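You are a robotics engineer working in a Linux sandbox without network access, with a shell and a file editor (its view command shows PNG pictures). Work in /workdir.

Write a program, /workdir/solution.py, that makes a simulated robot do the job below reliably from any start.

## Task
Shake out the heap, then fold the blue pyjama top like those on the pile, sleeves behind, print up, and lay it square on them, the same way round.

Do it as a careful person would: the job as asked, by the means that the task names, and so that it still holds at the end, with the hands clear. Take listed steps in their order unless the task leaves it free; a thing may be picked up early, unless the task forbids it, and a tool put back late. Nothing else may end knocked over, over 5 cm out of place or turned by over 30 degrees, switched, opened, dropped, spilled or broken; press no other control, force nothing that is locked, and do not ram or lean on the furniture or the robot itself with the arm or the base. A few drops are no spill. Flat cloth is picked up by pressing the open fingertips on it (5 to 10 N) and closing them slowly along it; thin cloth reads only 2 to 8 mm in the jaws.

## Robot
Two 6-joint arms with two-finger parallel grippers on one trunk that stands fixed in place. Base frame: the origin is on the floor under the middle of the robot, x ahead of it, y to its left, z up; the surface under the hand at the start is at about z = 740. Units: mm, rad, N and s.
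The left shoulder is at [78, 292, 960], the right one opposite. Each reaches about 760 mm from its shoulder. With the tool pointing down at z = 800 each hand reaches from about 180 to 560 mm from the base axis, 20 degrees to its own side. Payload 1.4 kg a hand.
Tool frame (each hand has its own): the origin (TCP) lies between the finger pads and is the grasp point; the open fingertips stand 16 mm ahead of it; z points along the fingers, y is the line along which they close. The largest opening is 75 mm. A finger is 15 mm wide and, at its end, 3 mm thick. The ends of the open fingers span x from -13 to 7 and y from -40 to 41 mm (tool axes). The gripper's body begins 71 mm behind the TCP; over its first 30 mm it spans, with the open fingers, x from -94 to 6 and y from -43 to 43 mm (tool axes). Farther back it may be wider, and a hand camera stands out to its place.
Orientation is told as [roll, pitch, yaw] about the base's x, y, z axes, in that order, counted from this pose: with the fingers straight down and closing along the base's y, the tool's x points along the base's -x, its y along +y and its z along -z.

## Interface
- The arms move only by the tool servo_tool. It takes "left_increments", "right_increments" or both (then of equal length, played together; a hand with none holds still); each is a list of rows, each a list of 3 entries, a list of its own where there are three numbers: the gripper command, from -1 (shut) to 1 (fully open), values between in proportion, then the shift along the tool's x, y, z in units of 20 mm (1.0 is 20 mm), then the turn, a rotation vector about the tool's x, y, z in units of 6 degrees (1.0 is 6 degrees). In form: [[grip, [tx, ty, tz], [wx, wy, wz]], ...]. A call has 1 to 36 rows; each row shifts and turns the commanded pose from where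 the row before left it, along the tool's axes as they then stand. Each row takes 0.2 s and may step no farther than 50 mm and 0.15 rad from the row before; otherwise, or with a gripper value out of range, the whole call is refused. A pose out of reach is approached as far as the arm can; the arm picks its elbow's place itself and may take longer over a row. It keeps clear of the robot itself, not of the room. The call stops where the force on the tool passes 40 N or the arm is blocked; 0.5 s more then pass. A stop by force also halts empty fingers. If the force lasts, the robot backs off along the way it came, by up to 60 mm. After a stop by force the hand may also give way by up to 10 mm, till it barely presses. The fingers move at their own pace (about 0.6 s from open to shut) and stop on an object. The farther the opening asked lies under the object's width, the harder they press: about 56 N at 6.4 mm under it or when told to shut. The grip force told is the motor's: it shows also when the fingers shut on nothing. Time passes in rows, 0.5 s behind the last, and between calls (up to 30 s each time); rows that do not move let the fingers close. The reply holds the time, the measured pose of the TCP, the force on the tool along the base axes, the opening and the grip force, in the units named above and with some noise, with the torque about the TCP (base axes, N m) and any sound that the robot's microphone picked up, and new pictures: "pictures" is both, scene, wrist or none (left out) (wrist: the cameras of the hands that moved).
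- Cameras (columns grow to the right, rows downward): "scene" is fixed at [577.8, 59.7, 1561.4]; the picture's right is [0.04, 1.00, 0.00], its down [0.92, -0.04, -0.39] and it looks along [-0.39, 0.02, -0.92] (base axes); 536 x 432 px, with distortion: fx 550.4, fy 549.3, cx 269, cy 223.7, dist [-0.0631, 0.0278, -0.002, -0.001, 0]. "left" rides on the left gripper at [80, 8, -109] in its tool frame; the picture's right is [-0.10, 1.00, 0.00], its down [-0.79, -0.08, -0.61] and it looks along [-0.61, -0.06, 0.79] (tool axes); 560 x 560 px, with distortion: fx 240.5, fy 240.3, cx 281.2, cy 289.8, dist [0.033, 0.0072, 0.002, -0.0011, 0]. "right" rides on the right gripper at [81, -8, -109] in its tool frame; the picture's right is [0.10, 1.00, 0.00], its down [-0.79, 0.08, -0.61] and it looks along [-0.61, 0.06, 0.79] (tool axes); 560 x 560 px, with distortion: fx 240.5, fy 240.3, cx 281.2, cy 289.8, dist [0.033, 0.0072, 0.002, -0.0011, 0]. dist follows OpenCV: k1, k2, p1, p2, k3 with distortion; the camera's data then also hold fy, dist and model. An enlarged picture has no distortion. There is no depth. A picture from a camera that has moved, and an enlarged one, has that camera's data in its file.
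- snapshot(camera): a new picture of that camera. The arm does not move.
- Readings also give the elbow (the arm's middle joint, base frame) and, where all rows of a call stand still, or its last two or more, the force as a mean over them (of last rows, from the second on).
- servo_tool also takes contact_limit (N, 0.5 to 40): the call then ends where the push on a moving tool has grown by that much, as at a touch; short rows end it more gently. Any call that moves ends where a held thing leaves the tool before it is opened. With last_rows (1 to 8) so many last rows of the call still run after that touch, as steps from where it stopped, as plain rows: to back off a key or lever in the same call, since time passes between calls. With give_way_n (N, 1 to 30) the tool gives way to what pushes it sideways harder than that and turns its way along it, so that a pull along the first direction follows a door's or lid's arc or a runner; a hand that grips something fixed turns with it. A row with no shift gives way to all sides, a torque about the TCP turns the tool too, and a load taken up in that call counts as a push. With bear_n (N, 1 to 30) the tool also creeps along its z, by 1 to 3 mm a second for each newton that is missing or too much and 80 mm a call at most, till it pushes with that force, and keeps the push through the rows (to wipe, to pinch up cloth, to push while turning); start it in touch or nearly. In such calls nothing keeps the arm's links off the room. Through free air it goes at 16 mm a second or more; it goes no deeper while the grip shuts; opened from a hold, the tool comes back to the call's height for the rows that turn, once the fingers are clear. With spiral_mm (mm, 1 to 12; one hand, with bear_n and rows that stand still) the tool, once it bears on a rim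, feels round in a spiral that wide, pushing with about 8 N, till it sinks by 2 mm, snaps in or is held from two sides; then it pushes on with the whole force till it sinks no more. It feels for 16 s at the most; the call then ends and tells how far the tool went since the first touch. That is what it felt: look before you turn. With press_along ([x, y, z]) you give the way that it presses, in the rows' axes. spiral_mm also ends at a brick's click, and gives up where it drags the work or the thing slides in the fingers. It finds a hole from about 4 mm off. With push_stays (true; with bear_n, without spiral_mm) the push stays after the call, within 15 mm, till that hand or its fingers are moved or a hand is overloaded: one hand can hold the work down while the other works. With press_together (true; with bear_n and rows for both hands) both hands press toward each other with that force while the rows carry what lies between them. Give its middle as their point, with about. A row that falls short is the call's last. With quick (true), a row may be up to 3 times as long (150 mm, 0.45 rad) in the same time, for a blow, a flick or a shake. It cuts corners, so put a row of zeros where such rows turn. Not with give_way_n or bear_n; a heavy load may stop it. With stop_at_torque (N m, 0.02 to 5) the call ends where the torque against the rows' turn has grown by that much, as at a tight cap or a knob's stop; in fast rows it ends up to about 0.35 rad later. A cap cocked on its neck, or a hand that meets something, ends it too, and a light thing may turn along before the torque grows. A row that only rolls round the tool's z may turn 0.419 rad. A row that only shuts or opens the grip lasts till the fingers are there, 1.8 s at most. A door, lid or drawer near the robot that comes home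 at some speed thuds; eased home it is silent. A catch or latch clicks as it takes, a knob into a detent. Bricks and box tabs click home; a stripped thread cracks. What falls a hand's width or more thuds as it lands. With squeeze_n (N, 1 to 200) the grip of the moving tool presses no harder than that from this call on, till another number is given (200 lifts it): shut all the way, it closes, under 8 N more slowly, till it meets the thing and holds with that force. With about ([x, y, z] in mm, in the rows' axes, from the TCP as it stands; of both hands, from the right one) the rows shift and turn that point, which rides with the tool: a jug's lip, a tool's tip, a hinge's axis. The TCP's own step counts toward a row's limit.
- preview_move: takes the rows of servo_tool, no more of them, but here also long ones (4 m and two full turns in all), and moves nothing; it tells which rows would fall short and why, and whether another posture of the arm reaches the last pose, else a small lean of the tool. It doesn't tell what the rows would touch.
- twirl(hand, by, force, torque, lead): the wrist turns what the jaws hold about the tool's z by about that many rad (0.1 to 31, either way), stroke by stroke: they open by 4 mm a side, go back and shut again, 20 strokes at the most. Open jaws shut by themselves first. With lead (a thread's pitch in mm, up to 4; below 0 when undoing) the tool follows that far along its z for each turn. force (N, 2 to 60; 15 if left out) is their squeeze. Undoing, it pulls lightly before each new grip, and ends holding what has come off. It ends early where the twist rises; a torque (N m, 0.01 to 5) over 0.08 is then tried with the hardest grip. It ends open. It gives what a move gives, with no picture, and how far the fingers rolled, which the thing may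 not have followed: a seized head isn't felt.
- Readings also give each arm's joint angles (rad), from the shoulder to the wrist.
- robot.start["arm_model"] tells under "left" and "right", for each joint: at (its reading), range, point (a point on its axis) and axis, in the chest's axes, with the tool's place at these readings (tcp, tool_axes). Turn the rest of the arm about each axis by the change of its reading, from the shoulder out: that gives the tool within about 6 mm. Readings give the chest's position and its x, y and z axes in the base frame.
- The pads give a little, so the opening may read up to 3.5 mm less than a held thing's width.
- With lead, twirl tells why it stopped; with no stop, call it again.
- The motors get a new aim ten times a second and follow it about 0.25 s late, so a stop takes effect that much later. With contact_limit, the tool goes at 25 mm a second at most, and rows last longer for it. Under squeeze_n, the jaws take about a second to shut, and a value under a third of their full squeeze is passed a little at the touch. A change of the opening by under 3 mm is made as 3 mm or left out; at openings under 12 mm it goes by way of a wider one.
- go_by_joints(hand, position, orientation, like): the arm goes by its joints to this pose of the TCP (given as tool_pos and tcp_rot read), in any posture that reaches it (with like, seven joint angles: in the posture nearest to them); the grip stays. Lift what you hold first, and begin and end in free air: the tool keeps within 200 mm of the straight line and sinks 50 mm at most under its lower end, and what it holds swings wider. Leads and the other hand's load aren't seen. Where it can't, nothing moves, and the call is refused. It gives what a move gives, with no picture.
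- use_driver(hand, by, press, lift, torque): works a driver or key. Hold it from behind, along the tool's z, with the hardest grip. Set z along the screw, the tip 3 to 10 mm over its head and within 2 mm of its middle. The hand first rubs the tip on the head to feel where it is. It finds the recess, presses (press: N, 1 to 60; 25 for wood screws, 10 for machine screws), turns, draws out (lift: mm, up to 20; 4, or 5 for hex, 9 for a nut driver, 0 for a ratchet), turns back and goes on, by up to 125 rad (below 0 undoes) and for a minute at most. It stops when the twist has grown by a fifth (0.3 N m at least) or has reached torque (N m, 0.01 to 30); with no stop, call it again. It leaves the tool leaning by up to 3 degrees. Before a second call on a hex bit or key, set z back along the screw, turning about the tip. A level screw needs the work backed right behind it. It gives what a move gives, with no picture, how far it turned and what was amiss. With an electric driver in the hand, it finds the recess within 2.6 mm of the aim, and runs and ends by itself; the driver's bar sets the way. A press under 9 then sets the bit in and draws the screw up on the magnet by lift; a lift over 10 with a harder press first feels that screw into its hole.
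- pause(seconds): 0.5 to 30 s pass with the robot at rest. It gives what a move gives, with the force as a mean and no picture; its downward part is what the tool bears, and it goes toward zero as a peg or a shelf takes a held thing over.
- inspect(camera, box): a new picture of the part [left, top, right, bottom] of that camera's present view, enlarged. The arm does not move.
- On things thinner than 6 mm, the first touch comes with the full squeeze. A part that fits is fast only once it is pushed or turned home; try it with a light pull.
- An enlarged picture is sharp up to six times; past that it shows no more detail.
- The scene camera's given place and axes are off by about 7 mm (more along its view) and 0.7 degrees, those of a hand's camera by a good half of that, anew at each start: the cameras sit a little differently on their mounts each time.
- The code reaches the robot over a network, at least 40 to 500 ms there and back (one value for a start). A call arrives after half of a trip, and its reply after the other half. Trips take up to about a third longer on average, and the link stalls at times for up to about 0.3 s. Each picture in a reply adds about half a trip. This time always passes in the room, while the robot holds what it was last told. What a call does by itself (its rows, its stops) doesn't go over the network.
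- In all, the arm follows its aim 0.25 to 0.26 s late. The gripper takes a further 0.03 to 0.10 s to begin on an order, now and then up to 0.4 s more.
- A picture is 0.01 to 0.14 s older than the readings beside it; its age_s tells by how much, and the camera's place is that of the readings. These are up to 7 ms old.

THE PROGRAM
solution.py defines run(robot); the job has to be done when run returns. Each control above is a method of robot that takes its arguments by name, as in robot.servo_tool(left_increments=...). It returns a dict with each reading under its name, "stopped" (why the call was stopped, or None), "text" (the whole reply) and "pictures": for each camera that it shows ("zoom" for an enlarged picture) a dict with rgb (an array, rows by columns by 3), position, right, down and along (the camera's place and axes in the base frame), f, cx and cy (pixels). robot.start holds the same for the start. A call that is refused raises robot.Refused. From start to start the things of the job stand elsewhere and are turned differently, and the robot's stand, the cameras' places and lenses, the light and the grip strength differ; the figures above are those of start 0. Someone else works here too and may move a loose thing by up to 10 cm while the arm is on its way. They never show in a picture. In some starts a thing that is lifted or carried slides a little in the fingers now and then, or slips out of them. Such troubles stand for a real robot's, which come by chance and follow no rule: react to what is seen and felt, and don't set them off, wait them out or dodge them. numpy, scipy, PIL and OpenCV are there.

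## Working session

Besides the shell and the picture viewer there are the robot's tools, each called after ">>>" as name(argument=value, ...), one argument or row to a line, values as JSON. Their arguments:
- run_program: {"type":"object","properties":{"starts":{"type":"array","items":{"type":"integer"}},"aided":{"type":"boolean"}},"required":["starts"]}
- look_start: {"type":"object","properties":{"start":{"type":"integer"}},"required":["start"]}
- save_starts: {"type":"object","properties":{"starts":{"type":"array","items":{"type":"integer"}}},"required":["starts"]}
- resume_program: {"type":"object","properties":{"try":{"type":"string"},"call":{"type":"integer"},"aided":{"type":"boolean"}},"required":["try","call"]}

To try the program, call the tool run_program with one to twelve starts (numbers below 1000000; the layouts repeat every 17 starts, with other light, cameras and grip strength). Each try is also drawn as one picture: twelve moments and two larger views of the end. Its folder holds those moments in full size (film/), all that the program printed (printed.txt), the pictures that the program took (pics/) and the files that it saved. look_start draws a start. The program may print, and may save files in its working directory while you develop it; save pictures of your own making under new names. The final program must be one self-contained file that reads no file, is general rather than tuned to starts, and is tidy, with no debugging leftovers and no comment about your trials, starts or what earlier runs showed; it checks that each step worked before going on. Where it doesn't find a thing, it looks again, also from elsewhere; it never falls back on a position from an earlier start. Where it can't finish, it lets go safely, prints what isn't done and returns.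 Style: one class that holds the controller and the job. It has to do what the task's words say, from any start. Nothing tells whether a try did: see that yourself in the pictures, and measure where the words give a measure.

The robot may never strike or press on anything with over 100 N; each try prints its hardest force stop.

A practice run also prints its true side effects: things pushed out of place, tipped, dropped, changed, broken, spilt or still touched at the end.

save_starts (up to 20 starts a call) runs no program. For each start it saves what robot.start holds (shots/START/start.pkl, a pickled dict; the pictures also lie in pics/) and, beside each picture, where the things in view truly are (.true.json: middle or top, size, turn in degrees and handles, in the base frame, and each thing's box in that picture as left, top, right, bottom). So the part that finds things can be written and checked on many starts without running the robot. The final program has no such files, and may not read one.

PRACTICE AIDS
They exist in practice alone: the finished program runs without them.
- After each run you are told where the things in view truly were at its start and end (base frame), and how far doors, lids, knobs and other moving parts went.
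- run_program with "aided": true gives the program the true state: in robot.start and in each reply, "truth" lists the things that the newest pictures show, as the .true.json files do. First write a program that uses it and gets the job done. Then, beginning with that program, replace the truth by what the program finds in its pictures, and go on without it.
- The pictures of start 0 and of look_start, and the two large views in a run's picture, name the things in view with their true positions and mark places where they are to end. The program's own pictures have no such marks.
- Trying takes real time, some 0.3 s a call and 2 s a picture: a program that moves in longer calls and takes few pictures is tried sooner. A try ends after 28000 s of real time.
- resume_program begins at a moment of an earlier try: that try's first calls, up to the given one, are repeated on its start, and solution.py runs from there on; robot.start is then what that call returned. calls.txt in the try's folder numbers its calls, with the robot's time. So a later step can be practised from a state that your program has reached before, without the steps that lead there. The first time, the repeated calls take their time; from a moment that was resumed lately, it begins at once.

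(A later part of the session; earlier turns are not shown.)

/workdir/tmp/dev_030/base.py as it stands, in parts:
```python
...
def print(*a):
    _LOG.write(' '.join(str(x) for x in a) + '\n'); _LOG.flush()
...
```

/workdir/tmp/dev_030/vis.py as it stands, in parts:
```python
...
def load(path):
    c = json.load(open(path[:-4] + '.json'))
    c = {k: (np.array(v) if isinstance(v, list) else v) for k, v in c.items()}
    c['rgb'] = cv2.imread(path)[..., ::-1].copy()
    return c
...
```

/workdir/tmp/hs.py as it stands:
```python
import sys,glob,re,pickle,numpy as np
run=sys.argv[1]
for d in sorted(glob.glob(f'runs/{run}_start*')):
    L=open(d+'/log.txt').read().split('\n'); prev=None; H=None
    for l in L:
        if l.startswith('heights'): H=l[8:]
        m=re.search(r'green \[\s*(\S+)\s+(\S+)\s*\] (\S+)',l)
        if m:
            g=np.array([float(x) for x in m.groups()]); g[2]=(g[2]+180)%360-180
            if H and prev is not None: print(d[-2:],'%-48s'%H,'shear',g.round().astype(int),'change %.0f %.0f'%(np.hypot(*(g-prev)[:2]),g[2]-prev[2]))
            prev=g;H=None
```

```bash
cd /workdir; python3 tmp/hs.py 041 | sed 's/, / /g' | cut -c1-150; for k in 44 45 47 49; do echo == $k; grep -B7 -A2 'stopped in' runs/041_start$k/log.txt | cut -c1-60,150-330 | head -0;  grep -B7 -A1 'stopped in' runs/041_start$k/log.txt | sed 's/the force on the tool.*measured one//' | cut -c1-200; done
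```

```text
34 [5 1 0 -1 -1 0 0 1 1 1 2 2 1]        shear [-5  6 -2] change 5 0
34 [10 1 -2 -2 -4 -4 0 2 6 5 5 3 -2]    shear [ 4  7 -4] change 9 -2
34 [11 1 -1 -3 -3 -4 -3 -2 1 5 4]         shear [ 3  6 -4] change 1 0
34 [11 1 -1 -2 -5 -4 -4 0 1 8 8 8 8 7 8 8 8] shear [ 4  4 -4] change 3 0
34 [12 0 -3 -4 -2 -2 -3 -3 -1 5 4]        shear [ 2 -4 -4] change 7 0
34 [4 0 -3 9 0 -5 -4 -4]                     shear [ 2 -3 -4] change 1 0
37 [3 0 -1 0 -1 -2 -5 -3 2 2 1 0 0 -1 0 0 0] shear [ 6  6 -3] change 12 0
37 [3 1 1 -6 -5 -6 3 5 4 2 -1 -3 -1 -1 -1 0 0] shear [ 3  1 -2] change 6 1
37 [0 0 -4 0 0 1 2 3 3 3 2 2 2]         shear [-3  2 -4] change 6 -2
37 [2 0 -4 -4 8 8 7 7 7 6 7]              shear [ 0  0 -4] change 4 0
37 [2 1 0 0 1 -5 -1]                          shear [ 1 -6 -4] change 6 0
37 [2 2 1 0 -8 -2 -1 -1 0 3 2 1 1 -1 -1] shear [ 0 -5 -4] change 1 0
37 [4 -3 -3 -1 -3 0 -1 -2 6 5]             shear [ 1 -5 -3] change 1 1
37 [4 1 3 -7 -3 -3 0 1 0 0 -1 -1 1 1 0] shear [-2 -1 -4] change 5 -1
37 [4 0 -1 0 -6 -5 -4]                        shear [-2 -1 -5] change 0 -1
37 [5 0 0 -1 -1 -1]                            shear [-2  0 -4] change 1 1
38 [5 1 0 -2 -6 -3 0 0 -1 0 0]            shear [-5  4 -2] change 4 1
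38 [7 2 -3 -2 1 1 1 0 0]                    shear [-4  5 -5] change 1 -3
38 [9 2 -1 0 0 0 0 0 0]                     shear [-2 -3 -4] change 8 1
38 [10 1 -3 -4 -5 -3 -1 1 1 3 2 0 2 1 1 2 1] shear [ 3  4 -4] change 9 0
38 [11 1 -5 -5 -5 -4 -4 4 3 4 4 5 4]    shear [ 0  2 -3] change 3 1
38 [13 2 -3 -4 -4 -4 -4 -3 2 3 4 4 4]   shear [-1  2 -4] change 1 -1
38 [3 3 -4 1 -5 -3 1 -1 2 3 3 3 1 0 1 2 -1 -1] shear [-2 -3 -3] change 5 1
38 [10 2 0 1 1 0 0 0 0]                     shear [ 0 -2 -4] change 1 -1
38 [7 5 0 -1 0 -1 -1 -2 -2 -3 -2 -2 -2 2 4 1 1 1] shear [-1  2 -4] change 4 0
38 [10 2 -5 -3 -3 -3 -2 3 5 4 3]          shear [-2  2 -3] change 1 1
39 [2 0 0 -1 -2 -1 1 -1 0 -1 -1]          shear [-8  0 -1] change 4 0
39 [5 1 -2 -5 2 3 2 0 -2 -2 -2 6 3]     shear [-2 -5 -2] change 8 -1
39 [2 0 -3 4 4 3 -1 -5 -5 -4 -1 1 1 -1 0 -1 0 0] shear [ 1  1 -2] change 7 0
39 [6 1 -1 -4 -4 -2 0 2 2 -1 -5 1 1 3 2 3 2] shear [-2 -8 -2] change 10 0
39 [6 2 -3 -5 -2 -2 0 3 5 1 0 -3 2 -1 -4 -1] shear [-5 -1 -2] change 8 0
39 [4 1 -2 -2 -2 0 -2 -3 4 2 2]           shear [-5 -2 -2] change 1 0
39 [4 1 0 -2 -1 -2 -2 0 0]                  shear [-5 -3 -2] change 1 0
39 [5 -3 -2 -1 -3 -1 2 1 1 -4 -3 2 5 5 -3 -4 -4 -4] shear [-4  4 -1] change 7 1
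39 [4 0 1 0 -5 -2 -3 4 3 2 -4 -4 -2 0 0] shear [-5  3 -2] change 1 -1
39 [3 1 0 -1 -4 -3 -2 1 1 1 0 -1 -1]    shear [ 0 -5 -2] change 10 0
40 [5 2 0 -1 -1 2 3 2 2 2 1]              shear [ -6 -32   6] change 4 0
40 [13 2 -2 -3 -3 -2 -1 -1 -3 -3 -2 2 7 9 11 12 12] shear [-3  0 -1] change 32 -7
40 [9 0 -6 -6 -3 0 1 1 0 0 0 0 0 0 -1 0 -1] shear [-4 -4 -1] change 4 0
40 [3 0 -1 -1 -1 1 3 4 4]                   shear [-1  4  0] change 8 1
40 [9 2 -4 -4 -6 -2 7 8 7]                  shear [-2  3  0] change 1 0
40 [9 1 -5 0 -3 -3 2 3 3]                   shear [-4 -5 -1] change 8 -1
40 [11 1 -5 -4 -1 0 -2 -3 -3]               shear [-7  2  0] change 8 1
40 [10 1 -4 -5 -7 -6 -3 6 7 3 1 -2 0 0 1 0] shear [-3  1  1] change 4 1
40 [9 2 -5 -4 -5 -5 1 2 2 3 -1 -1 -4 -2 0 0 0] shear [-4 -3  0] change 4 -1
40 [10 1 -4 -3 -2 -1 -6 -6 0 2 2]         shear [-6  3  1] change 6 1
40 [10 1 -6 -3 -4 2 -4 -6 0 2 1 0 0]    shear [-2 -5  0] change 9 -1
40 [9 2 -4 -2 -6 -6]                           shear [-2 -6  0] change 1 0
40 [8 2 -6 -3 -2 -5 -5]                       shear [-2 -7  0] change 1 0
40 [8 2 -7 -6 -3 1 0]                         shear [-3 -3  1] change 4 1
40 [9 1 -5 -6 -6 -5]                           shear [-4 -4  0] change 1 -1
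42 [0 1 0 -1 1 1 1 0 0]                     shear [-12   1  -2] change 4 -1
42 [-2 3 1 0 1 1 1 1 1 1 1 1 1]         shear [-10  -6  -2] change 7 0
42 [3 0 -1 -3 -3 -1 1 1 0 0 -1 0 0 0 0 0 0] shear [-9 -3 -2] change 3 0
42 [1 -1 0 0 -2 -2 0 0 -1 0 0 0 3 4 5 4 5] shear [-8  0 -2] change 3 0
44 [8 0 -3 -3 -3 -3 -4 0 0 2 1 0 0 -1 0 0 -1] shear [-4  2 -3] change 3 -1
44 [9 2 -3 -2 -2 -3 -4 0 -2 3 4]          shear [-2  6 -4] change 4 -1
44 [8 2 -1 -4 -3 -3 -3 -3 -3 -4 -4 -4 -4 -4 -4] shear [ 3 -2 -3] change 9 1
44 [11 1 -3 -4 -4 -4 -3 -1 7 7 2 0 -4 -4 -2] shear [ 3 -2 -3] change 0 0
44 [10 2 -1 -2 -4 -4 -4 -4 -2 3 5 9 9]  shear [ 6  5 -4] change 8 -1
44 [8 4 -3 -2 -2 -2]                           shear [ 7  8 -4] change 3 0
45 [1 -1 0 0 2 0 0 0 1 1 0 -1 0]        shear [-15 -12 -12] change 6 -12
45 [6 1 1 3 2 2 2 2 2 2 2 2 2 2 2 4 4] shear [-13   1 -13] change 13 -1
45 [5 1 0 -5 -3 0 1 0 1 0 -1 0 0 0 1 0 0] shear [-10  -8 -13] change 9 0
45 [4 1 -1 -2 0 -1 1 1 0 -1 0 1 0 0 0 0 0] shear [-11  -5 -14] change 3 -1
45 [4 -1 -1 1 0 -1 -1 -1 1 0 0]           shear [ -3  11 -12] change 18 2
46 [5 1 1 -2 -5 -5 0 0 0 0 1 1 1]       shear [-5 -5  0] change 6 1
46 [8 2 -5 -6 -4 1 2 1 -2 -1 1]           shear [ -1 -10   0] change 7 0
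46 [7 3 -4 0 -1 -2 -5 -5 0 5 5]           shear [ 2  1 -1] change 11 -1
46 [11 1 -5 -4 -4 -1 0 -1 3 3 5 5 5 5 4 5 4] shear [4 5 0] change 5 1
46 [9 2 -5 -2 -3 -3 2 2 2 -3 -5 -1 1]   shear [1 0 0] change 6 0
47 [1 -1 -1 0 0 2 3 3 3 2 2]              shear [-6  4 -3] change 3 -1
47 [2 1 -3 -1 -5 -3 0 6 6 5 6 4 -3]     shear [ 1  1 -4] change 8 -1
47 [0 0 -6 -1 0 -2 -1 1 2 1 0 0 -1 -1] shear [ 3  5 -4] change 5 0
47 [2 0 -4 -8 -5 -2 0 3 3 4 1 3 1 1 -1] shear [ 0 -7 -4] change 13 0
47 [1 0 -1 0 -6 -6 -6 -6 -6 -6 -6 -6 -6 -6 -6] shear [ 0 -7 -4] change 0 0
47 [3 1 -1 -2 -7 -3 2 2 2]                  shear [ 1 -5 -4] change 2 0
47 [3 1 -1 -3 -6 2 2 0 0 0 0]             shear [ 4  2 -4] change 7 0
47 [3 0 -2 2 2 2 2]                           shear [ 4  2 -4] change 1 0
48 [6 1 0 -2 -3 -3 -2 -1 0 1 0 1 1]     shear [-5  4 -2] change 5 0
48 [10 1 0 -2 -4 -1 3 2 2]                  shear [-1  1 -2] change 5 0
48 [10 3 0 -1 -1 -4 -4]                       shear [ 0 -3 -2] change 4 0
48 [7 7 -3 -2 -3 -1 -3 -1 0 1 1 3 2 -2 -3 -3 -3] shear [ 4  6 -3] change 9 -1
48 [12 1 -1 -3 -2 -2 -2 -1 -2 -1 2 4 3 2 3 -1 -1] shear [-1  3 -3] change 6 0
48 [12 1 -3 -2 -2 -2 -1 -1 -1 4 5 2 -1] shear [-1  0 -3] change 3 0
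49 [1 0 0 0 -1 -1 0 1 0 -1 -1 -1 -1]    shear [-5  6 -3] change 7 -1
49 [2 0 5 1 1 1 1 1 0 1 0 1 0]          shear [ 2  4 -3] change 8 0
49 [4 -4 0 4 -1 -1 -1 -1 -1 0 1 0 0 -1 0 -2 0 0] shear [ 2  4 -3] change 0 0
49 [4 0 6 -2 -2 0 -1 -1 -1 -1 0 0 0 0 0] shear [-1 -5 -3] change 9 0
49 [6 -4 7 -1 0 0 0 1 0 0 0 0 1 1 0]  shear [-3  1 -3] change 7 0
49 [3 0 2 2 2 2 2 2 2]                      shear [-3  1 -3] change 0 0
49 [3 2 5 4 4 3 3]                            shear [-4 -2 -3] change 3 0
49 [3 3 0 1 1 1 1 2 1 1 1]                shear [-3  0 -3] change 1 0
49 [4 0 2 0 1 1 1]                            shear [-3  2 -3] change 2 0
49 [4 1 0 1 1 1]                               shear [-2  2 -3] change 1 0
49 [1 0 1 -1 1 1 1]                           shear [-1  1 -3] change 2 0
49 [2 2 6 1 1 1]                               shear [-1  1 -3] change 0 0
== 44
t 102.1 real 207  | r [ 540 -175  851] e[-5  1  2] F[-13  -6   0] g0.0
t 103.5 real 209  | r [ 541 -175  771] e[2 3 8] F[-3 -1  2] g0.0
t 104.2 real 209  | r [ 540 -176  758] e[1 5 8] F[2 0 3] g0.0
t 105.0 real 210  | r [ 539 -196  753] e[2 7 7] F[-12  -4   1] g0.0
t 105.8 real 211  | r [ 537 -218  753] e[5 6 3] F[0 2 4] g0.0
t 106.5 real 212  | r [ 532 -234  756] e[7 9 1] F[5 4 0] g0.0
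t 107.3 real 213  | r [ 527 -250  758] e[ 8 16 -1] F[8 5 4] g0.0
t 108.3 real 214 ['stopped in row 1 (right hand): '] | r [ 522 -269  760] e[ 9 14 -4] F[5 1 0] g0.0
heights [8, 2, -1, -4, -3, -3, -3, -3, -3, -4, -4, -4, -4, -4, -4]
== 45
t 101.9 real 214  | l [ 479 -135  744] e[14  4 17] F[-6  8  3] g0.0
t 102.7 real 217  | l [ 469 -141  739] e[21  6 22] F[0 3 5] g0.0
t 103.8 real 218  | l [ 461 -149  738] e[27 10 22] F[-4 11  6] g0.0
t 104.8 real 219  | l [ 452 -161  737] e[26  7 23] F[-9 11  6] g0.0
t 105.9 real 220  | l [ 446 -174  743] e[12 -3 19] F[-1  5  4] g0.0
t 106.8 real 221  | l [ 443 -185  749] e[16  4 15] F[5 0 3] g0.0
t 107.8 real 222  | l [ 435 -195  751] e[24 10 13] F[2 6 5] g0.0
t 109.0 real 224 ['stopped in row 2 (left hand): '] | l [ 426 -209  748] e[23  7 19] F[-2  3  0] g0.0
heights [6, 1, 1, 3, 2, 2, 2, 2, 2, 2, 2, 2, 2, 2, 2, 4, 4]
== 47
pile at [ 533.7 -473.3] -3 off [ 83.8 115.6] -26
push to right [ 508.5 -620.5] 13
t 138.1 real 248  | r [ 545 -331  853] e[-3  0  5] F[-4  0  2] g0.0
t 139.5 real 249  | r [ 544 -331  767] e[2 0 7] F[ 2 -1  2] g0.0
t 140.3 real 249  | r [ 544 -331  759] e[2 1 6] F[2 0 2] g0.0
t 141.2 real 250  | r [ 547 -353  760] e[2 5 1] F[-12  -1   1] g0.0
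t 142.0 real 250  | r [ 551 -374  761] e[0 5 2] F[9 0 0] g0.0
t 142.9 real 251 ['stopped in row 1 (right hand): '] | r [ 544 -389  766] e[ 0 13 -9] F[1 0 0] g0.0
heights [1, 0, -1, 0, -6, -6, -6, -6, -6, -6, -6, -6, -6, -6, -6]
== 49
pile score 0.93 684
PILE right true [ 439. -616.] -34.0 seen [-21.5 -11.8] 0 green [-3.3  1.4] -3.0
pile at [ 416.9 -610.2] -33 off [22.1 45.6] -21
push to right [ 394.7 -650.1] -19
t 164.4 real 271  | r [ 463 -471  850] e[0 0 4] F[-7  2 -1] g0.0
t 165.8 real 272  | r [ 462 -471  765] e[ 3 -1  8] F[-4  1  2] g0.0
t 166.6 real 273  | r [ 461 -470  755] e[ 3 -1  8] F[-1  0  2] g0.0
t 167.6 real 273 ['stopped in row 1 (right hand): '] | r [ 454 -491  760] e[4 7 2] F[-7  2  1] g0.0
heights [3, 0, 2, 2, 2, 2, 2, 2, 2]
```

```bash
cd /workdir && for k in 40 45; do echo == $k; sed -n '/LAYOUT/,/push to/p' runs/041_start$k/log.txt | cut -c1-170; echo; sed -n '/^HALF/,/PILE left/p' runs/040_start$k/log.txt | cut -c1-170; done
```

```text
== 40
LAYOUT (array([ 437., -454.]), 4) (array([500., -10.]), 0) (array([530., 126.]), -55) (array([ 456., -222.]), -62) [970, 445, -273, 839]
t 28.7 real 67  | l [ 290  300 1090] e[ 3 -1  3] F[0 0 0] g75.1
t 29.8 real 69  | r [ 381 -431 1029] e[ 1  3 -3] F[ 4 -1  1] g75.1
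pile score 0.92 642
PILE right true [ 440. -460.] 4.0 seen [-3.7  5.1] 0 green [0.3 5. ] -3.0
t 33.7 real 82  | r [ 432 -456  848] e[ 2 -2  6] F[ 2 -1  3] g75.1
t 35.0 real 83  | r [ 432 -456  803] e[ 1 -2  7] F[1 0 1] g75.1
t 36.7 real 85  | r [ 432 -456  755] e[ 4 -2 34] F[ 0  0 15] g74.7
t 39.9 real 88  | r [ 454 -219  755] e[ 10 -24  33] F[ 1 -6 17] g75.1
t 41.2 real 90  | r [ 448 -198  755] e[ 13 -26  34] F[ 5 -7 17] g75.1
t 42.9 real 92  | r [ 462 -223  859] e[-1  0 -9] F[-1 -1 -2] g75.1
t 45.6 real 94  | r [ 412 -231 1024] e[ 2 -2 -9] F[-1 -2 -2] g75.1
pile score 0.86 652
PILE right true [ 470. -242.] -51.0 seen [-7.9  2.6] 1 green [ -8.9 -30.1] 6.0
t 48.7 real 106  | l [ 290  300 1090] e[ 3 -1  3] F[-1 -1  0] g75.1
t 53.1 real 126  | r [ 408 -244 1029] e[ 0  1 -4] F[3 1 3] g75.1
pile score 0.86 657
PILE right true [ 470. -242.] -51.0 seen [-6.8  1.4] 1 green [ -8.9 -30.1] 6.0
pile at [ 467.1 -234.2] -50 off [ 47.5 218. ] -54
push to right [ 491.3 -184.4] -25

HALF L 215 skew -0.6 packet [  -1. -202.] [216. 216.] body -1.0
t 133.5 real 606  | l [ 290  300 1090] e[-1  0  0] F[2 0 3] g25.9
t 136.4 real 608  | r [ 380 -431 1029] e[ 0 -4  5] F[-3  1 -1] g25.9
pile score 0.89 642
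PILE right true [ 440. -460.] 4.0 seen [-4.9  5.6] -1 green [0.3 5. ] -3.0
t 139.9 real 612  | r [ 431 -455  848] e[-1 -2  7] F[0 0 2] g75.1
t 141.2 real 613  | r [ 431 -455  803] e[ 1 -2  6] F[ 2 -1  2] g75.1
t 142.8 real 615  | r [ 431 -455  756] e[ 5 -4 33] F[-1  0 15] g74.7
t 146.1 real 620  | r [ 454 -219  756] e[ 11 -25  33] F[ 1 -7 18] g75.1
t 147.2 real 622  | r [ 449 -198  756] e[ 13 -24  33] F[ 3 -5 16] g75.1
t 148.8 real 624  | r [ 462 -223  859] e[-1 -2 -9] F[-1 -1 -2] g75.1
t 151.5 real 626  | r [ 412 -231 1024] e[ 1 -3 -7] F[-5  0 -4] g75.1
pile score 0.92 656
PILE right true [ 471. -241.] -49.0 seen [-8.7  3.4] -1 green [-7.7 -1.2] -2.0
t 154.8 real 630  | r [ 290 -300 1090] e[-3 -1  1] F[ 3 -1  4] g75.1
t 157.9 real 635  | l [ 348  -76 1064] e[-4  8  1] F[-3  5 -3] g25.9
pile score 0.89 683
PILE left true [ 471. -241.] -49.0 seen [-10.3  -0.1] 0 green [-7.7 -1.2] -2.0
HALF L 214 skew -0.8 packet [  -2. -203.] [215. 215.] body -2.0
t 166.3 real 647  | l [406 163 830] e[1 4 8] F[-1  0  1] g44.0 | r [497  26 830] e[-3 -1  6] F[-4 -4  0] g44.0
shift left [-4. -1.] [2.5 2.9] 0.98
shift right [ 3. -3.] [-2.  -3.5] 1.0
t 168.4 real 650  | l [406 168 782] e[3 0 7] F[ 0 -1  2] g44.0 | r [498  14 782] e[ 2  0 11] F[0 1 2] g44.0
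t 169.9 real 656  | l [405 169 748] e[ 3 -1 11] F[-1  0  6] g44.0 | r [496  14 748] e[ 3  1 13] F[1 1 4] g44.0
t 176.0 real 723  | l [405 169 743] e[ 6 -2 16] F[-1  1  8] g6.3 | r [496  14 731] e[11  9 29] F[0 0 7] g5.2
t 179.1 real 756  | l [ 427  196 1097] e[ 3 -2 -5] F[-5  3 -7] g5.9 | r [ 526   40 1093] e[ -2   0 -19] F[-2 -2 -4] g4.8
t 183.7 real 791  | l [ 358 -230 1138] e[2 1 3] F[ 2 -1  1] g3.7 | r [ 482 -385 1141] e[-5  7 -4] F[-4  2 -6] g4.8
line width 185 176
t 190.1 real 843  | l [ 336 -216  811] e[ 4 -6 15] F[-1  3  2] g3.3 | r [ 464 -368  810] e[-3  6 -2] F[2 1 2] g4.8
t 191.0 real 853  | l [ 336 -216  811] e[ 4 -6 16] F[0 2 1] g3.3 | r [ 464 -368  810] e[-3  6 -2] F[1 2 1] g4.8
LAY taut corners [[111, -91], [100, 84], [-128, 78], [-106, -80]] neck [89.  9.] top 829.0 own [[79, 11], [106, -55], [21, 19], [-31, -23]]
t 194.6 real 884  | l [ 400 -166 1139] e[  2  -2 -11] F[ 1 -2 -1] g3.3 | r [ 518 -309 1142] e[-2  1  1] F[-6  2 -6] g4.8
t 197.1 real 900  | l [ 359 -239 1138] e[4 7 3] F[ 0  2 -1] g3.3 | r [ 477 -382 1142] e[ 0  5 -5] F[3 1 4] g4.8
line width 171 170
t 203.4 real 950  | l [ 341 -222  811] e[ 4 -4 12] F[-4 13  0] g3.3 | r [ 459 -363  811] e[1 2 0] F[-1  2  2] g4.8
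t 204.3 real 961  | l [ 341 -222  811] e[ 4 -4 12] F[-1  5  1] g3.3 | r [ 459 -363  811] e[1 2 0] F[0 1 2] g4.8
LAY cur corners [[107, -97], [99, 89], [-123, 80], [-101, -78]] neck [93.  7.] top 826.0 own [[83, 16], [102, -66], [26, 25], [-27, -31]]
t 207.5 real 991  | l [ 400 -166 1139] e[  2  -1 -20] F[ 1 -2 -2] g3.3 | r [ 516 -309 1142] e[ -4   4 -10] F[-4  1 -6] g4.8
t 210.0 real 1007  | l [ 359 -239 1138] e[3 7 0] F[-1  6 -6] g3.3 | r [ 475 -383 1143] e[-1  8 -6] F[2 0 1] g4.8
line width 171 167
t 215.1 real 1046  | l [ 472 -132  995] e[ 2 -2 10] F[0 0 0] g3.3 | r [ 589 -271  996] e[ -3   5 -13] F[0 2 1] g4.8
t 219.8 real 1090  | l [ 340 -222  811] e[ 6 -3 17] F[0 1 3] g3.3 | r [ 457 -362  812] e[-2  4  3] F[-2  2  2] g4.8
t 220.7 real 1101  | l [ 340 -222  811] e[ 6 -3 17] F[1 1 2] g3.3 | r [ 457 -362  812] e[-2  4  3] F[-1  1  2] g4.8
LAY slow corners [[99, -101], [102, 88], [-116, 81], [-99, -78]] neck [93.  2.] top 831.0 own [[82, 19], [94, -72], [30, 21], [-25, -33]]
t 223.9 real 1135  | l [ 400 -166 1139] e[  3  -3 -15] F[-1  3 -4] g3.0 | r [ 515 -309 1142] e[ -3   5 -10] F[3 0 0] g4.4
t 226.4 real 1153  | l [ 359 -240 1138] e[3 6 3] F[ 0  4 -3] g3.0 | r [ 474 -382 1143] e[-4  8 -9] F[2 2 0] g4.8
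line width 171 165
t 232.5 real 1211  | l [ 340 -223  811] e[ 6 -5 18] F[0 2 2] g3.0 | r [ 456 -362  812] e[-2  5  3] F[0 1 2] g4.4
t 233.3 real 1223  | l [ 340 -223  811] e[ 6 -5 18] F[0 3 1] g3.0 | r [ 456 -362  812] e[-2  5  3] F[0 1 2] g4.4
LAY v45 corners [[92, -103], [110, 82], [-102, 84], [-96, -80]] neck [101.  -1.] top 832.0 own [[90, 8], [88, -73], [32, 26], [-17, -41]]
t 236.4 real 1260  | l [ 400 -167 1139] e[  2  -5 -10] F[  5 -12   6] g3.0 | r [ 515 -308 1143] e[-3  6 -7] F[1 1 1] g4.4
t 239.0 real 1278  | l [ 359 -240 1138] e[3 4 7] F[ 1 -2  2] g3.0 | r [ 474 -381 1143] e[-2 10 -8] F[-1  3 -3] g4.4
line width 171 163
t 246.8 real 1390  | l [ 340 -223  811] e[ 7 -2 15] F[2 0 1] g3.0 | r [ 456 -361  812] e[-4  7  0] F[2 0 0] g4.4
t 247.7 real 1408  | l [ 340 -223  811] e[ 7 -2 14] F[1 4 1] g3.0 | r [ 456 -361  812] e[-5  7  0] F[2 0 0] g4.4
LAY long corners [[84, -100], [115, 85], [-99, 95], [-96, -78]] neck [99. -3.] top 828.0 own [[96, 22], [78, -69], [42, 18], [-11, -25]]
t 251.1 real 1460  | l [ 400 -167 1139] e[  2  -4 -15] F[ 0 -2 -2] g3.0 | r [ 514 -308 1143] e[ -5   5 -10] F[-7  2 -7] g4.4
t 253.9 real 1478  | l [ 361 -238 1137] e[1 4 8] F[0 0 1] g2.6 | r [ 474 -378 1143] e[-2  9 -8] F[3 1 3] g4.4
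line width 171 164
t 261.3 real 1578  | l [ 340 -224  811] e[ 7 -3 14] F[0 7 1] g2.6 | r [ 456 -361  812] e[-3  8  1] F[2 1 1] g4.4
t 262.2 real 1586  | l [ 340 -224  811] e[ 7 -3 14] F[-1  8  0] g2.6 | r [ 456 -361  812] e[-3  8  1] F[2 1 0] g4.4
LAY mid corners [[86, -95], [108, 76], [-108, 79], [-92, -80]] neck [99. -2.] top 829.0 own [[88, 4], [78, -65], [42, 16], [-11, -40]]
t 263.8 real 1599  | l [ 340 -224  811] e[ 4 -3 12] F[0 1 1] g24.8 | r [ 456 -361  812] e[-1  6  1] F[2 0 0] g24.4
t 264.9 real 1606  | l [ 320 -223  832] e[ -1   3 -12] F[  4 -12  -1] g24.8 | r [ 439 -374  833] e[ 3  0 -2] F[ 2 -1 -2] g24.4
t 266.8 real 1609  | l [ 306 -197  907] e[  0   2 -13] F[ 5 -9  0] g24.8 | r [ 463 -391  910] e[-3 -1  1] F[-7  2 -2] g24.4
t 270.8 real 1611  | l [ 290  300 1090] e[4 2 3] F[ 2 -1  2] g24.8
t 272.9 real 1614  | r [ 409 -242 1029] e[ 2  0 -6] F[-4 -3 -5] g24.4
RESULT [-112.  -90.] [110.  98.] area 35308
SCORE corners [[84, -95], [108, 78], [-106, 82], [-95, -78]] neck [98.  1.] top 828.0 own [[88, 4], [78, -65], [41, 17], [-11, -40]]
t 275.0 real 1617  | r [ 290 -300 1090] e[2 0 3] F[0 0 0] g24.4
== 45
LAYOUT (array([ 451., -617.]), 28) (array([500., -10.]), 0) (array([530., 126.]), -55) (array([ 456., -234.]), -63) [868, 349, -250, 943]
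t 29.3 real 99  | l [ 290  300 1090] e[-4  0 -1] F[-2 -1 -2] g75.0
t 30.3 real 101  | r [ 380 -559 1038] e[0 2 1] F[-5  4 -4] g75.0
pile score 0.85 697
PILE right true [ 456. -610.] 27.0 seen [-6.5 -5.5] 0 green [-3.1  0.5] -2.0
t 34.3 real 110  | r [ 448 -617  849] e[-4 -2  3] F[-3  3  1] g75.0
t 35.4 real 110  | r [ 448 -618  804] e[-2 -4  7] F[-10   8   0] g75.0
t 37.0 real 112  | r [ 448 -618  756] e[ 2 -6 38] F[ 0  0 13] g75.0
t 42.6 real 117  | r [ 455 -231  755] e[ 29 -25  37] F[ 6 -7 17] g74.7
t 43.8 real 119  | r [ 428 -212  755] e[ 45 -18  38] F[ 5 -6 18] g74.7
t 45.6 real 121  | r [ 474 -231  863] e[-3 -2 -7] F[ 4  0 -1] g75.0
t 48.8 real 123  | r [ 397 -244 1029] e[ 2 -2 -8] F[ 0  0 -2] g75.0
pile score 0.83 727
PILE right true [ 476. -233.] -40.0 seen [ 5.5 -3.8] -1 green [-18.8  -4. ] -1.0
t 52.4 real 132  | r [ 474 -240  848] e[-4  1  7] F[-1  0  1] g75.0
t 53.6 real 132  | r [ 474 -240  803] e[1 2 9] F[0 0 2] g75.0
t 55.1 real 133  | r [ 474 -240  754] e[ 6  2 35] F[-1  0 11] g75.0
t 57.1 real 136  | r [ 453 -234  754] e[18 -2 35] F[-4 -2 13] g75.0
t 58.1 real 137  | r [ 440 -229  754] e[30 -5 34] F[ 5 -1 14] g75.0
t 59.9 real 139  | r [ 470 -234  858] e[ -1  -2 -10] F[ 0 -1 -2] g75.0
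t 61.7 real 141  | r [ 397 -244 1029] e[ 0 -3 -8] F[-1  0 -3] g75.0
pile score 0.85 716
PILE right true [ 468. -233.] -55.0 seen [8.3 1.2] 0 green [-16.8  -6.6] 0.0
t 64.5 real 144  | l [ 290  300 1090] e[-4  1  0] F[-1 -2  0] g75.0
t 69.0 real 155  | r [ 414 -248 1029] e[-2 -1  1] F[-5  0 -4] g75.0
pile score 0.86 720
PILE right true [ 468. -233.] -55.0 seen [9.5 0.6] 0 green [-16.8  -6.6] 0.0
pile at [ 473.7 -239.1] -55 off [190.3 328.1] -82
push to right [ 510.3 -169.1] -21

HALF L 211 skew -3.0 packet [   5. -219.] [214. 194.] body 5.0
t 127.5 real 626  | l [ 290  300 1090] e[0 2 3] F[2 0 1] g25.7
t 131.1 real 630  | r [ 380 -558 1038] e[-2  2  7] F[-3  2 -1] g26.0
pile score 0.86 706
PILE right true [ 456. -610.] 27.0 seen [-5.9 -3.2] 1 green [-3.1  0.5] -2.0
t 134.9 real 634  | r [ 447 -615  849] e[-3  0 11] F[-10   8  -1] g75.0
t 136.1 real 635  | r [ 448 -615  804] e[-3  0 11] F[-2  2  2] g75.0
t 137.7 real 637  | r [ 448 -615  755] e[ 2 -5 39] F[-4  2 12] g75.0
t 143.3 real 646  | r [ 455 -231  754] e[ 31 -25  38] F[ 1 -6 18] g74.7
t 144.4 real 648  | r [ 426 -210  754] e[ 50 -23  40] F[ 4 -6 18] g74.7
t 146.2 real 651  | r [ 476 -233  864] e[-3 -1 -6] F[ 1  0 -3] g75.0
t 149.4 real 654  | r [ 397 -244 1029] e[-1 -3 -7] F[-2  0 -4] g75.0
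pile score 0.85 727
PILE right true [ 477. -239.] -40.0 seen [ 3.7 -2. ] -1 green [-6.   4.1] -3.0
t 152.9 real 659  | r [ 475 -244  848] e[-5 -2  4] F[-6  0 -1] g75.0
t 154.1 real 660  | r [ 475 -244  803] e[2 0 8] F[0 0 2] g75.0
t 155.7 real 663  | r [ 475 -244  754] e[ 5  1 35] F[-1  0 13] g74.7
t 157.7 real 666  | r [ 453 -234  754] e[15 -3 35] F[-5 -3 14] g74.7
t 158.7 real 668  | r [ 443 -230  754] e[24 -7 35] F[ 5 -3 14] g74.7
t 160.3 real 671  | r [ 467 -237  859] e[-3 -1 -5] F[ 0  0 -4] g75.0
t 162.0 real 674  | r [ 397 -244 1029] e[ 1  0 -4] F[1 0 0] g75.0
pile score 0.85 710
PILE right true [ 467. -236.] -54.0 seen [4.9 2. ] 0 green [-5.2  1.3] -3.0
t 165.7 real 680  | r [ 290 -300 1090] e[2 3 2] F[2 1 3] g75.0
t 168.7 real 684  | l [ 341  -68 1068] e[-5  4  1] F[ 0  2 -1] g25.7
pile score 0.91 723
PILE left true [ 467. -236.] -54.0 seen [ -9.5 -17.5] -1 green [-5.2  1.3] -3.0
HALF L 210 skew -2.6 packet [   9. -218.] [214. 190.] body 9.0
t 176.9 real 698  | l [400 167 830] e[4 1 6] F[0 0 2] g43.7 | r [473  24 830] e[-4  0  4] F[-6 -3  1] g44.0
shift left [-11.  13.] [-10.2   3.1] 0.98
shift right [14. -6.] [ 9.2 -1.1] 0.95
t 178.7 real 704  | l [387 176 782] e[3 1 6] F[ 0 -1  1] g43.7 | r [485  17 782] e[-4 -2  1] F[-6 -4  1] g44.0
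t 180.1 real 716  | l [385 175 748] e[ 8  0 14] F[-2  0  9] g43.7 | r [487  19 748] e[-2 -2 12] F[-6 -3  4] g44.0
t 186.1 real 786  | l [385 175 747] e[11 -3 15] F[-1  1  8] g5.9 | r [487  19 730] e[ 6  6 29] F[1 0 8] g5.0
t 189.0 real 818  | l [ 425  196 1096] e[-2 -1  0] F[-2  0 -4] g4.0 | r [ 505   28 1093] e[ -5   1 -13] F[7 6 6] g5.0
t 193.4 real 857  | l [ 357 -240 1138] e[ 2  3 -1] F[-1  6 -4] g3.7 | r [ 472 -384 1145] e[-2 10 -5] F[3 2 2] g5.0
line width 173 165
t 199.4 real 918  | l [ 339 -222  809] e[ 5  1 11] F[-2 14  2] g3.7 | r [ 454 -369  810] e[-2  3 -1] F[1 1 2] g4.7
t 200.2 real 931  | l [ 339 -222  809] e[ 5  1 10] F[0 8 1] g3.7 | r [ 454 -369  810] e[-2  3 -1] F[1 1 1] g4.7
LAY v45 corners [[109, -104], [117, 89], [-85, 101], [-99, -56]] neck [114.  -5.] top 822.0 own [[103, 16], [101, -73], [46, 40], [26, -24]]
t 203.6 real 969  | l [ 412 -164 1138] e[ -1  -3 -12] F[  4 -12   7] g3.7 | r [ 517 -321 1141] e[-5  5  0] F[-8  1 -7] g4.7
t 206.0 real 991  | l [ 357 -240 1137] e[3 7 6] F[ 0  1 -2] g3.7 | r [ 470 -391 1141] e[-4 12 -3] F[2 1 4] g4.7
line width 173 164
t 211.4 real 1042  | l [ 478 -141  993] e[ 3 -2  8] F[ 2 -1  1] g3.7 | r [ 592 -289  995] e[-6  5 -9] F[10  0  3] g4.7
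t 216.0 real 1101  | l [ 339 -222  810] e[ 3 -1 10] F[1 2 1] g3.7 | r [ 453 -370  811] e[-4  6  0] F[2 0 1] g4.7
t 216.8 real 1111  | l [ 339 -222  810] e[ 3 -1 10] F[0 6 1] g3.7 | r [ 453 -370  811] e[-4  6 -1] F[2 1 0] g4.7
LAY slow corners [[99, -107], [96, 93], [-102, 93], [-92, -63]] neck [108.  -7.] top 830.0 own [[86, 14], [101, -78], [50, 25], [9, -30]]
t 219.9 real 1145  | l [ 412 -164 1137] e[ -1  -4 -14] F[ 1 -3  0] g3.7 | r [ 515 -321 1142] e[ -5   7 -11] F[-4  2 -5] g4.7
t 222.3 real 1166  | l [ 357 -240 1137] e[5 5 6] F[ 1  3 -2] g3.4 | r [ 468 -391 1142] e[-5 12 -5] F[2 1 4] g4.7
line width 173 160
t 228.7 real 1238  | l [ 339 -222  809] e[ 6 -3 17] F[0 4 1] g3.4 | r [ 452 -370  811] e[-4  8 -1] F[2 1 0] g4.7
t 229.4 real 1257  | l [ 339 -222  809] e[ 6 -3 17] F[0 4 1] g3.4 | r [ 452 -370  811] e[-4  8 -1] F[2 0 0] g4.7
LAY cur corners [[85, -108], [98, 98], [-97, 110], [-88, -61]] neck [108. -10.] top 828.0 own [[84, 33], [76, -80], [56, 26], [19, -14]]
t 232.4 real 1303  | l [ 413 -164 1137] e[  3  -5 -11] F[ 6 -9  4] g3.4 | r [ 514 -321 1142] e[ -6   9 -10] F[-6  2 -6] g4.7
t 234.9 real 1322  | l [ 355 -233 1138] e[12 -2 -3] F[ 5 -5  1] g3.4 | r [ 471 -394 1143] e[-12  17  -7] F[0 2 1] g4.7
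line width 187 156
t 241.2 real 1388  | l [ 336 -216  809] e[  8 -11  19] F[1 2 1] g3.4 | r [ 455 -374  812] e[-11  14   1] F[0 2 2] g4.7
t 241.9 real 1397  | l [ 336 -216  809] e[  8 -11  19] F[1 2 2] g3.4 | r [ 455 -374  812] e[-11  14   1] F[0 2 2] g4.7
LAY taut corners [[74, -112], [95, 84], [-110, 96], [-86, -62]] neck [101. -17.] top 832.0 own [[69, 22], [67, -83], [63, 15], [6, -22]]
t 245.1 real 1430  | l [ 413 -164 1136] e[ 2 -6 -7] F[-2  6 -6] g3.4 | r [ 513 -320 1143] e[-12  10  -1] F[-11   3 -10] g4.7
t 247.6 real 1450  | l [ 359 -239 1137] e[8 3 0] F[ 2  0 -3] g3.4 | r [ 467 -388 1143] e[-10  16  -7] F[1 3 2] g4.7
line width 173 150
t 254.7 real 1525  | l [ 340 -221  808] e[ 6 -8 16] F[ 3 -7  0] g3.4 | r [ 450 -368  812] e[-8 11 -3] F[1 1 1] g4.7
t 255.4 real 1535  | l [ 340 -221  808] e[ 6 -8 16] F[ 2 -2  2] g3.4 | r [ 450 -368  812] e[-8 11 -3] F[2 1 1] g4.7
LAY mid corners [[73, -104], [96, 101], [-102, 110], [-82, -59]] neck [101. -19.] top 828.0 own [[75, 32], [63, -79], [67, 18], [17, -10]]
t 258.6 real 1573  | l [ 413 -164 1136] e[ 3 -8 -7] F[  6 -14   6] g3.4 | r [ 513 -320 1143] e[ -7  11 -16] F[ 0  1 -2] g4.7
t 261.1 real 1595  | l [ 359 -240 1135] e[5 2 6] F[ 0  4 -3] g3.4 | r [ 466 -387 1143] e[-12  17  -8] F[0 1 1] g4.7
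line width 173 149
t 268.7 real 1649  | l [ 341 -222  808] e[ 9 -5 21] F[-1  8  2] g3.4 | r [ 450 -367  812] e[-7 13  0] F[4 0 0] g4.7
t 269.5 real 1656  | l [ 341 -222  808] e[ 9 -5 21] F[1 4 1] g3.4 | r [ 450 -367  812] e[-7 13  0] F[1 2 1] g4.7
LAY long corners [[63, -107], [93, 118], [-91, 156], [-80, -53]] neck [101. -17.] top 830.0 own [[78, 98], [62, -75], [62, 20], [15, 98]]
t 271.0 real 1665  | l [ 341 -222  808] e[ 5  2 10] F[-2  8  0] g25.4 | r [ 450 -367  812] e[-7  8  0] F[0 0 1] g24.8
t 272.0 real 1670  | l [ 320 -216  829] e[  3   1 -11] F[  2 -10  -2] g25.4 | r [ 432 -379  833] e[ 2  0 -1] F[ 5 -1 -1] g24.8
t 273.8 real 1674  | l [ 311 -190  904] e[-1  1 -6] F[-4  6 -3] g25.4 | r [ 455 -398  910] e[-3  0  4] F[-6  0 -2] g24.8
t 278.0 real 1676  | l [ 290  300 1090] e[3 1 2] F[1 0 0] g25.4
t 279.8 real 1678  | r [ 412 -248 1029] e[-1  0 -8] F[ 0 -1 -2] g24.8
RESULT [ -92. -102.] [116. 118.] area 34468
SCORE corners [[86, -97], [94, 120], [-92, 157], [-86, -64]] neck [103. -12.] top 831.0 own [[80, 98], [63, -76], [62, 21], [15, 100]]
t 281.6 real 1679  | r [ 290 -300 1090] e[3 0 2] F[4 3 5] g24.8
```

```bash
cd /workdir && for k in 37 38 39 40 49; do echo == $k; grep -E 'pile at|push to' runs/041_start$k/log.txt | paste - - | cut -c1-170; done
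```

```text
== 37
pile at [ 464.7 -257.6] -61 off [-51.  264.1] -31	push to right [ 394.  -121.5] -75
pile at [ 411.3 -119.1] -84 off [-167.6  356. ] -54	push to right [ 415.  -272.8] -73
pile at [ 437.9 -256.9] -62 off [-74.4 251. ] -32	push to right [ 505.9 -313.2] -33
pile at [ 502.5 -310.4] -38 off [  8.4 238. ] -8	push to right [ 516.3 -256.7] -13
pile at [ 518.2 -260.5] -14 off [ -3.5 288.9] 17	push to right [ 520.5 -296.9] -8
pile at [ 519.  -297.7] -4 off [ 16.2 257.3] 27	push to right [ 470. -440.] -24
pile at [ 488.8 -451.5] -13 off [ 68.6 109.6] 18	push to right [ 480.  -394.6] -9
pile at [ 490.  -393.1] -12 off [ 39.9 160.4] 19	push to right [ 394.2 -503.9] -33
pile at [ 403.7 -509.3] -38 off [24.9 16.5] -7	push to right [ 372.2 -532.4] -38
pile at [ 378.5 -532.4] -34 off [ 15.  -16.3] -3	push to right [ 379.5 -514.9] -31
pile at [ 383.3 -512.2] -30 off [8.8 3.6] 1	
== 38
pile at [ 474.2 -241.9] -60 off [-108.9  342. ] -34	push to right [ 519.7 -293.7] -40
pile at [ 515.3 -287.6] -41 off [-52.  318.6] -15	push to right [ 528.9 -258.4] -23
pile at [ 530.1 -257.4] -23 off [-51.8 352.3] 3	push to left [ 524.  -294.5] -6
pile at [ 524.5 -288. ] -10 off [-43.5 322.3] 16	push to right [ 518.  -446.9] -10
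pile at [ 542.6 -436.7] 11 off [ 37.2 196.1] 37	push to right [ 505.2 -531.3] -14
pile at [ 523.6 -525.6] -16 off [ 58.7 107.8] 10	push to right [ 443.4 -608. ] -32
pile at [ 461.3 -619.5] -19 off [43.3 -3.9] 6	push to right [ 369.6 -690.4] -58
pile at [ 373.5 -694.7] -59 off [  -3.2 -109.7] -33	push to right [ 414.2 -652.2] -56
pile at [ 420.9 -650.4] -56 off [ 20.3 -49.3] -31	push to right [ 468.4 -533.5] -23
pile at [ 475.9 -529.8] -19 off [17.5 83.3] 7	push to right [ 421.3 -595.7] -28
pile at [ 435.7 -598.2] -20 off [11.   4.2] 6	
== 39
pile at [ 477.4 -249.3] -61 off [ 65.9 443. ] -52	push to right [ 523.8 -289.8] -38
pile at [ 516.5 -282.6] -38 off [109.5 415.8] -29	push to right [ 530.5 -205. ] -4
pile at [ 530.3 -203.6] 0 off [111.5 496. ] 8	push to right [ 529.6 -363.6] 0
pile at [ 538.6 -359.5] 11 off [142.8 343.1] 19	push to right [ 483.4 -483. ] -18
pile at [ 509.9 -492.2] -7 off [134.1 207.6] 2	push to right [ 419.8 -593.2] -35
pile at [ 443.5 -600.5] -29 off [84.6 90.6] -20	push to right [ 374.9 -638. ] -43
pile at [ 390.1 -643. ] -38 off [38.1 40.7] -30	push to right [ 420.6 -596.8] -46
pile at [ 425.  -598.4] -50 off [65.9 90. ] -41	push to right [ 472.7 -476.6] -17
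pile at [ 481.8 -471.5] -19 off [103.2 223.9] -11	push to right [ 379.6 -587.3] -30
pile at [ 397.8 -591. ] -23 off [38.  93.3] -15	push to right [ 336.1 -692. ] -12
pile at [ 349.8 -684.8] -7 off [ 4.5 -6.6] 1	
== 40
pile at [ 467.1 -234.2] -50 off [ 47.5 218. ] -54	push to right [ 491.3 -184.4] -25
pile at [ 486.  -174.6] -19 off [ 70.8 276. ] -24	push to left [ 419.2 -308.2] -4
pile at [ 452.  -297.6] -3 off [ 27.8 155.9] -7	push to right [ 445.6 -455.8] 5
pile at [ 483.6 -440.3] 27 off [48.6 11.2] 22	push to right [ 522.3 -429.5] 11
pile at [ 515.1 -430.1] 18 off [80.8 19. ] 14	push to right [ 516.2 -462.3] 0
pile at [ 518.3 -456.9] 4 off [81.9 -7.9] 0	push to right [ 511.3 -488.3] -14
pile at [ 512.8 -481.9] -11 off [ 74.6 -32.4] -15	push to right [ 522.2 -431.7] -22
pile at [ 524.7 -440.1] -25 off [89.6  8.4] -29	push to right [ 501.6 -306.8] 3
pile at [ 524.4 -303. ] -1 off [ 99.5 145.1] -5	push to right [ 463.3 -444.8] -12
pile at [ 484.2 -451.6] -3 off [48.4 -0.1] -8	push to right [ 483.9 -370.2] -17
pile at [ 495.1 -380.9] -26 off [64.5 69.6] -30	push to right [ 428.8 -479.1] -15
pile at [ 451.4 -474.7] -6 off [ 13.9 -20.7] -10	push to right [ 456.2 -455.5] -6
pile at [ 455.9 -455.9] -8 off [19.8 -2.3] -12	push to right [ 456.4 -416.2] -6
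pile at [ 459.5 -416.4] -9 off [26.3 36.8] -14	push to right [ 449.8 -452.4] -4
pile at [ 458.6 -442. ] -4 off [23.5 11.4] -8	push to right [ 450.5 -459.3] -5
pile at [ 455.3 -452.8] -5 off [19.4  0.9] -9	
== 49
pile at [ 467.5 -256. ] -61 off [ -4.7 402.3] -49	push to right [ 536.7 -310.9] -31
pile at [ 529.2 -305.1] -31 off [ 66.2 367.6] -18	push to right [ 533.7 -226.3] 3
pile at [ 529.  -216.7] 6 off [ 47.  453.9] 19	push to right [ 504.4 -370.4] -7
pile at [ 516.3 -372.6] 9 off [ 68.1 299. ] 21	push to right [ 465.2 -509.9] -12
pile at [ 494.8 -511.2] -2 off [ 76.9 159. ] 10	push to right [ 413.6 -619.4] -30
pile at [ 416.9 -610.2] -33 off [22.1 45.6] -21	push to right [ 394.7 -650.1] -19
pile at [ 416.9 -610. ] -33 off [22.1 45.8] -21	push to right [ 445.4 -583.2] -36
pile at [ 446.1 -586.1] -38 off [45.4 75.4] -25	push to right [ 392.5 -647.3] -24
pile at [ 415.4 -630. ] -24 off [24.9 25.9] -12	push to right [ 396.8 -662.2] -19
pile at [ 408.9 -640.5] -23 off [20.8 14.2] -11	push to right [ 399.7 -656.8] -21
pile at [ 408.6 -641.3] -23 off [20.7 13.4] -11	push to right [ 404.4 -659.2] -14
pile at [ 406.4 -646.1] -21 off [19.6  8.2] -9	push to right [ 392.9 -658.7] -23
pile at [ 406.9 -645.2] -21 off [19.9  9.2] -8	
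```

```bash
cd /workdir && cat > tmp/est.py <<'EOF'
import pickle,glob,sys,numpy as np
np.set_printoptions(precision=1,suppress=True,linewidth=200)
B=np.array([60,-300.]); A=[]
for d in sorted(glob.glob(f'runs/{sys.argv[1]}_start*')):
    T=pickle.load(open(d+'/track.pkl','rb')); rows=[]
    for p,t,g,q in T:
        r=t[:2]-B; az=np.arctan2(r[1],r[0]); e=q[:2]-t[:2]; u=np.array([np.cos(az),np.sin(az)]); v=np.array([-u[1],u[0]])
        rows.append([np.linalg.norm(r),np.degrees(az),e@u,e@v,(q[2]-t[2]+180)%360-180,t[2]-np.degrees(az)])
    rows=np.array(rows); print(d[-2:],' '.join('(%d,%d: %d %d)'%tuple(np.round(x[:4])) for x in rows[[0]+list(range(2,len(rows)))][:11])); A.append(rows)
X=np.vstack([a-a.mean(0) for a in A]); M=np.array([a.mean(0) for a in A]); print('means',M[:,2:5].mean(0),'sd',M[:,2:5].std(0))
for j,n in ((2,'radial'),(3,'tang'),(4,'ang')):
    b=np.linalg.lstsq(X[:,[0,1,5]]/100,X[:,j],rcond=None)[0]; print(n,'sd within',X[:,j].std().round(1),b,(X[:,j]-X[:,[0,1,5]]/100@b).std().round(1))
EOF
python3 tmp/est.py 041
```

```text
34 (509,-26: -18 -5) (436,7: -15 11) (436,7: -15 6) (504,1: -18 4) (517,10: -18 4) (528,1: -23 -1) (540,-15: -19 -7) (536,-23: -18 -3) (533,-25: -18 -6)
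37 (379,-34: -1 0) (406,6: 1 -1) (406,6: 1 -1) (396,28: -1 -6) (379,7: 2 -2) (447,-1: -4 -3) (465,5: -4 -4) (466,1: -6 -7) (458,-19: -3 -5) (442,-11: -1 -5) (404,-31: -1 -1)
38 (471,-40: -2 2) (410,8: 9 2) (410,8: 8 0) (451,1: 5 -1) (469,5: 4 0) (463,1: 3 -1) (504,-15: -1 -7) (517,-26: 0 -3) (516,-39: -1 2) (509,-53: -4 7) (504,-45: 0 8)
39 (476,-54: -2 5) (415,5: 5 11) (415,5: 2 7) (458,0: -3 10) (483,10: -2 4) (492,-8: -6 2) (498,-24: -6 4) (494,-40: -4 9) (482,-48: -3 10) (476,-41: -4 13) (461,-24: -4 9)
40 (412,-23: -5 4) (414,8: -2 8) (414,8: -2 7) (451,16: -6 5) (402,0: -9 3) (452,-18: -4 -1) (482,-16: -7 3) (495,-19: -9 2) (499,-23: -10 5) (497,-18: -11 7) (471,-1: -6 5)
42 (511,-32: -14 -12) (447,9: -18 6) (447,9: -14 1) (467,13: -18 3) (429,2: -22 -2) (436,-16: -17 -9) (525,-31: -16 -13)
44 (599,-36: -6 7) (408,5: 5 8) (408,5: 4 9) (476,-11: -4 10) (491,-4: -2 10) (500,-9: -3 7) (538,-25: -7 7) (605,-34: -4 7) (609,-34: -7 7)
45 (503,-38: 1 -8) (421,9: 1 -7) (413,9: 5 -7) (413,9: 5 -8) (454,19: -1 -9) (348,5: 6 -6) (336,-19: 3 -4) (432,-33: 5 -8) (497,-39: 1 -7)
46 (515,-32: -7 -2) (418,6: 0 0) (418,6: 0 -2) (483,-1: -4 -3) (490,7: -7 -5) (509,-1: -10 -8) (515,-19: -7 -6) (522,-31: -6 -3)
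47 (541,-35: 2 2) (421,5: 5 7) (421,5: 6 6) (470,1: 3 3) (491,11: 1 3) (500,-4: -4 -3) (507,-20: -1 2) (509,-21: 0 3) (508,-27: 0 6) (541,-33: 1 3) (553,-34: 3 2)
48 (564,-42: -13 -11) (417,6: 1 -1) (417,6: -1 -1) (483,-1: -10 -4) (492,3: -4 -5) (489,0: -8 -8) (536,-16: -12 -10) (535,-30: -13 -9) (574,-41: -10 -14)
49 (496,-45: -18 -17) (432,6: -22 3) (432,6: -26 1) (494,-1: -27 -4) (503,10: -27 0) (501,-8: -38 -13) (509,-25: -24 -15) (493,-40: -20 -14) (493,-40: -20 -14) (501,-36: -21 -11) (506,-42: -20 -15)
means [-6.6 -1.1  0.3] sd [8.  5.8 0.6]
radial sd within 3.3 [-3.9 -6.  -3.3] 2.7
tang sd within 4.0 [-1.1 -5.9 -7.5] 3.3
ang sd within 0.5 [0.2 0.4 0.3] 0.5
```

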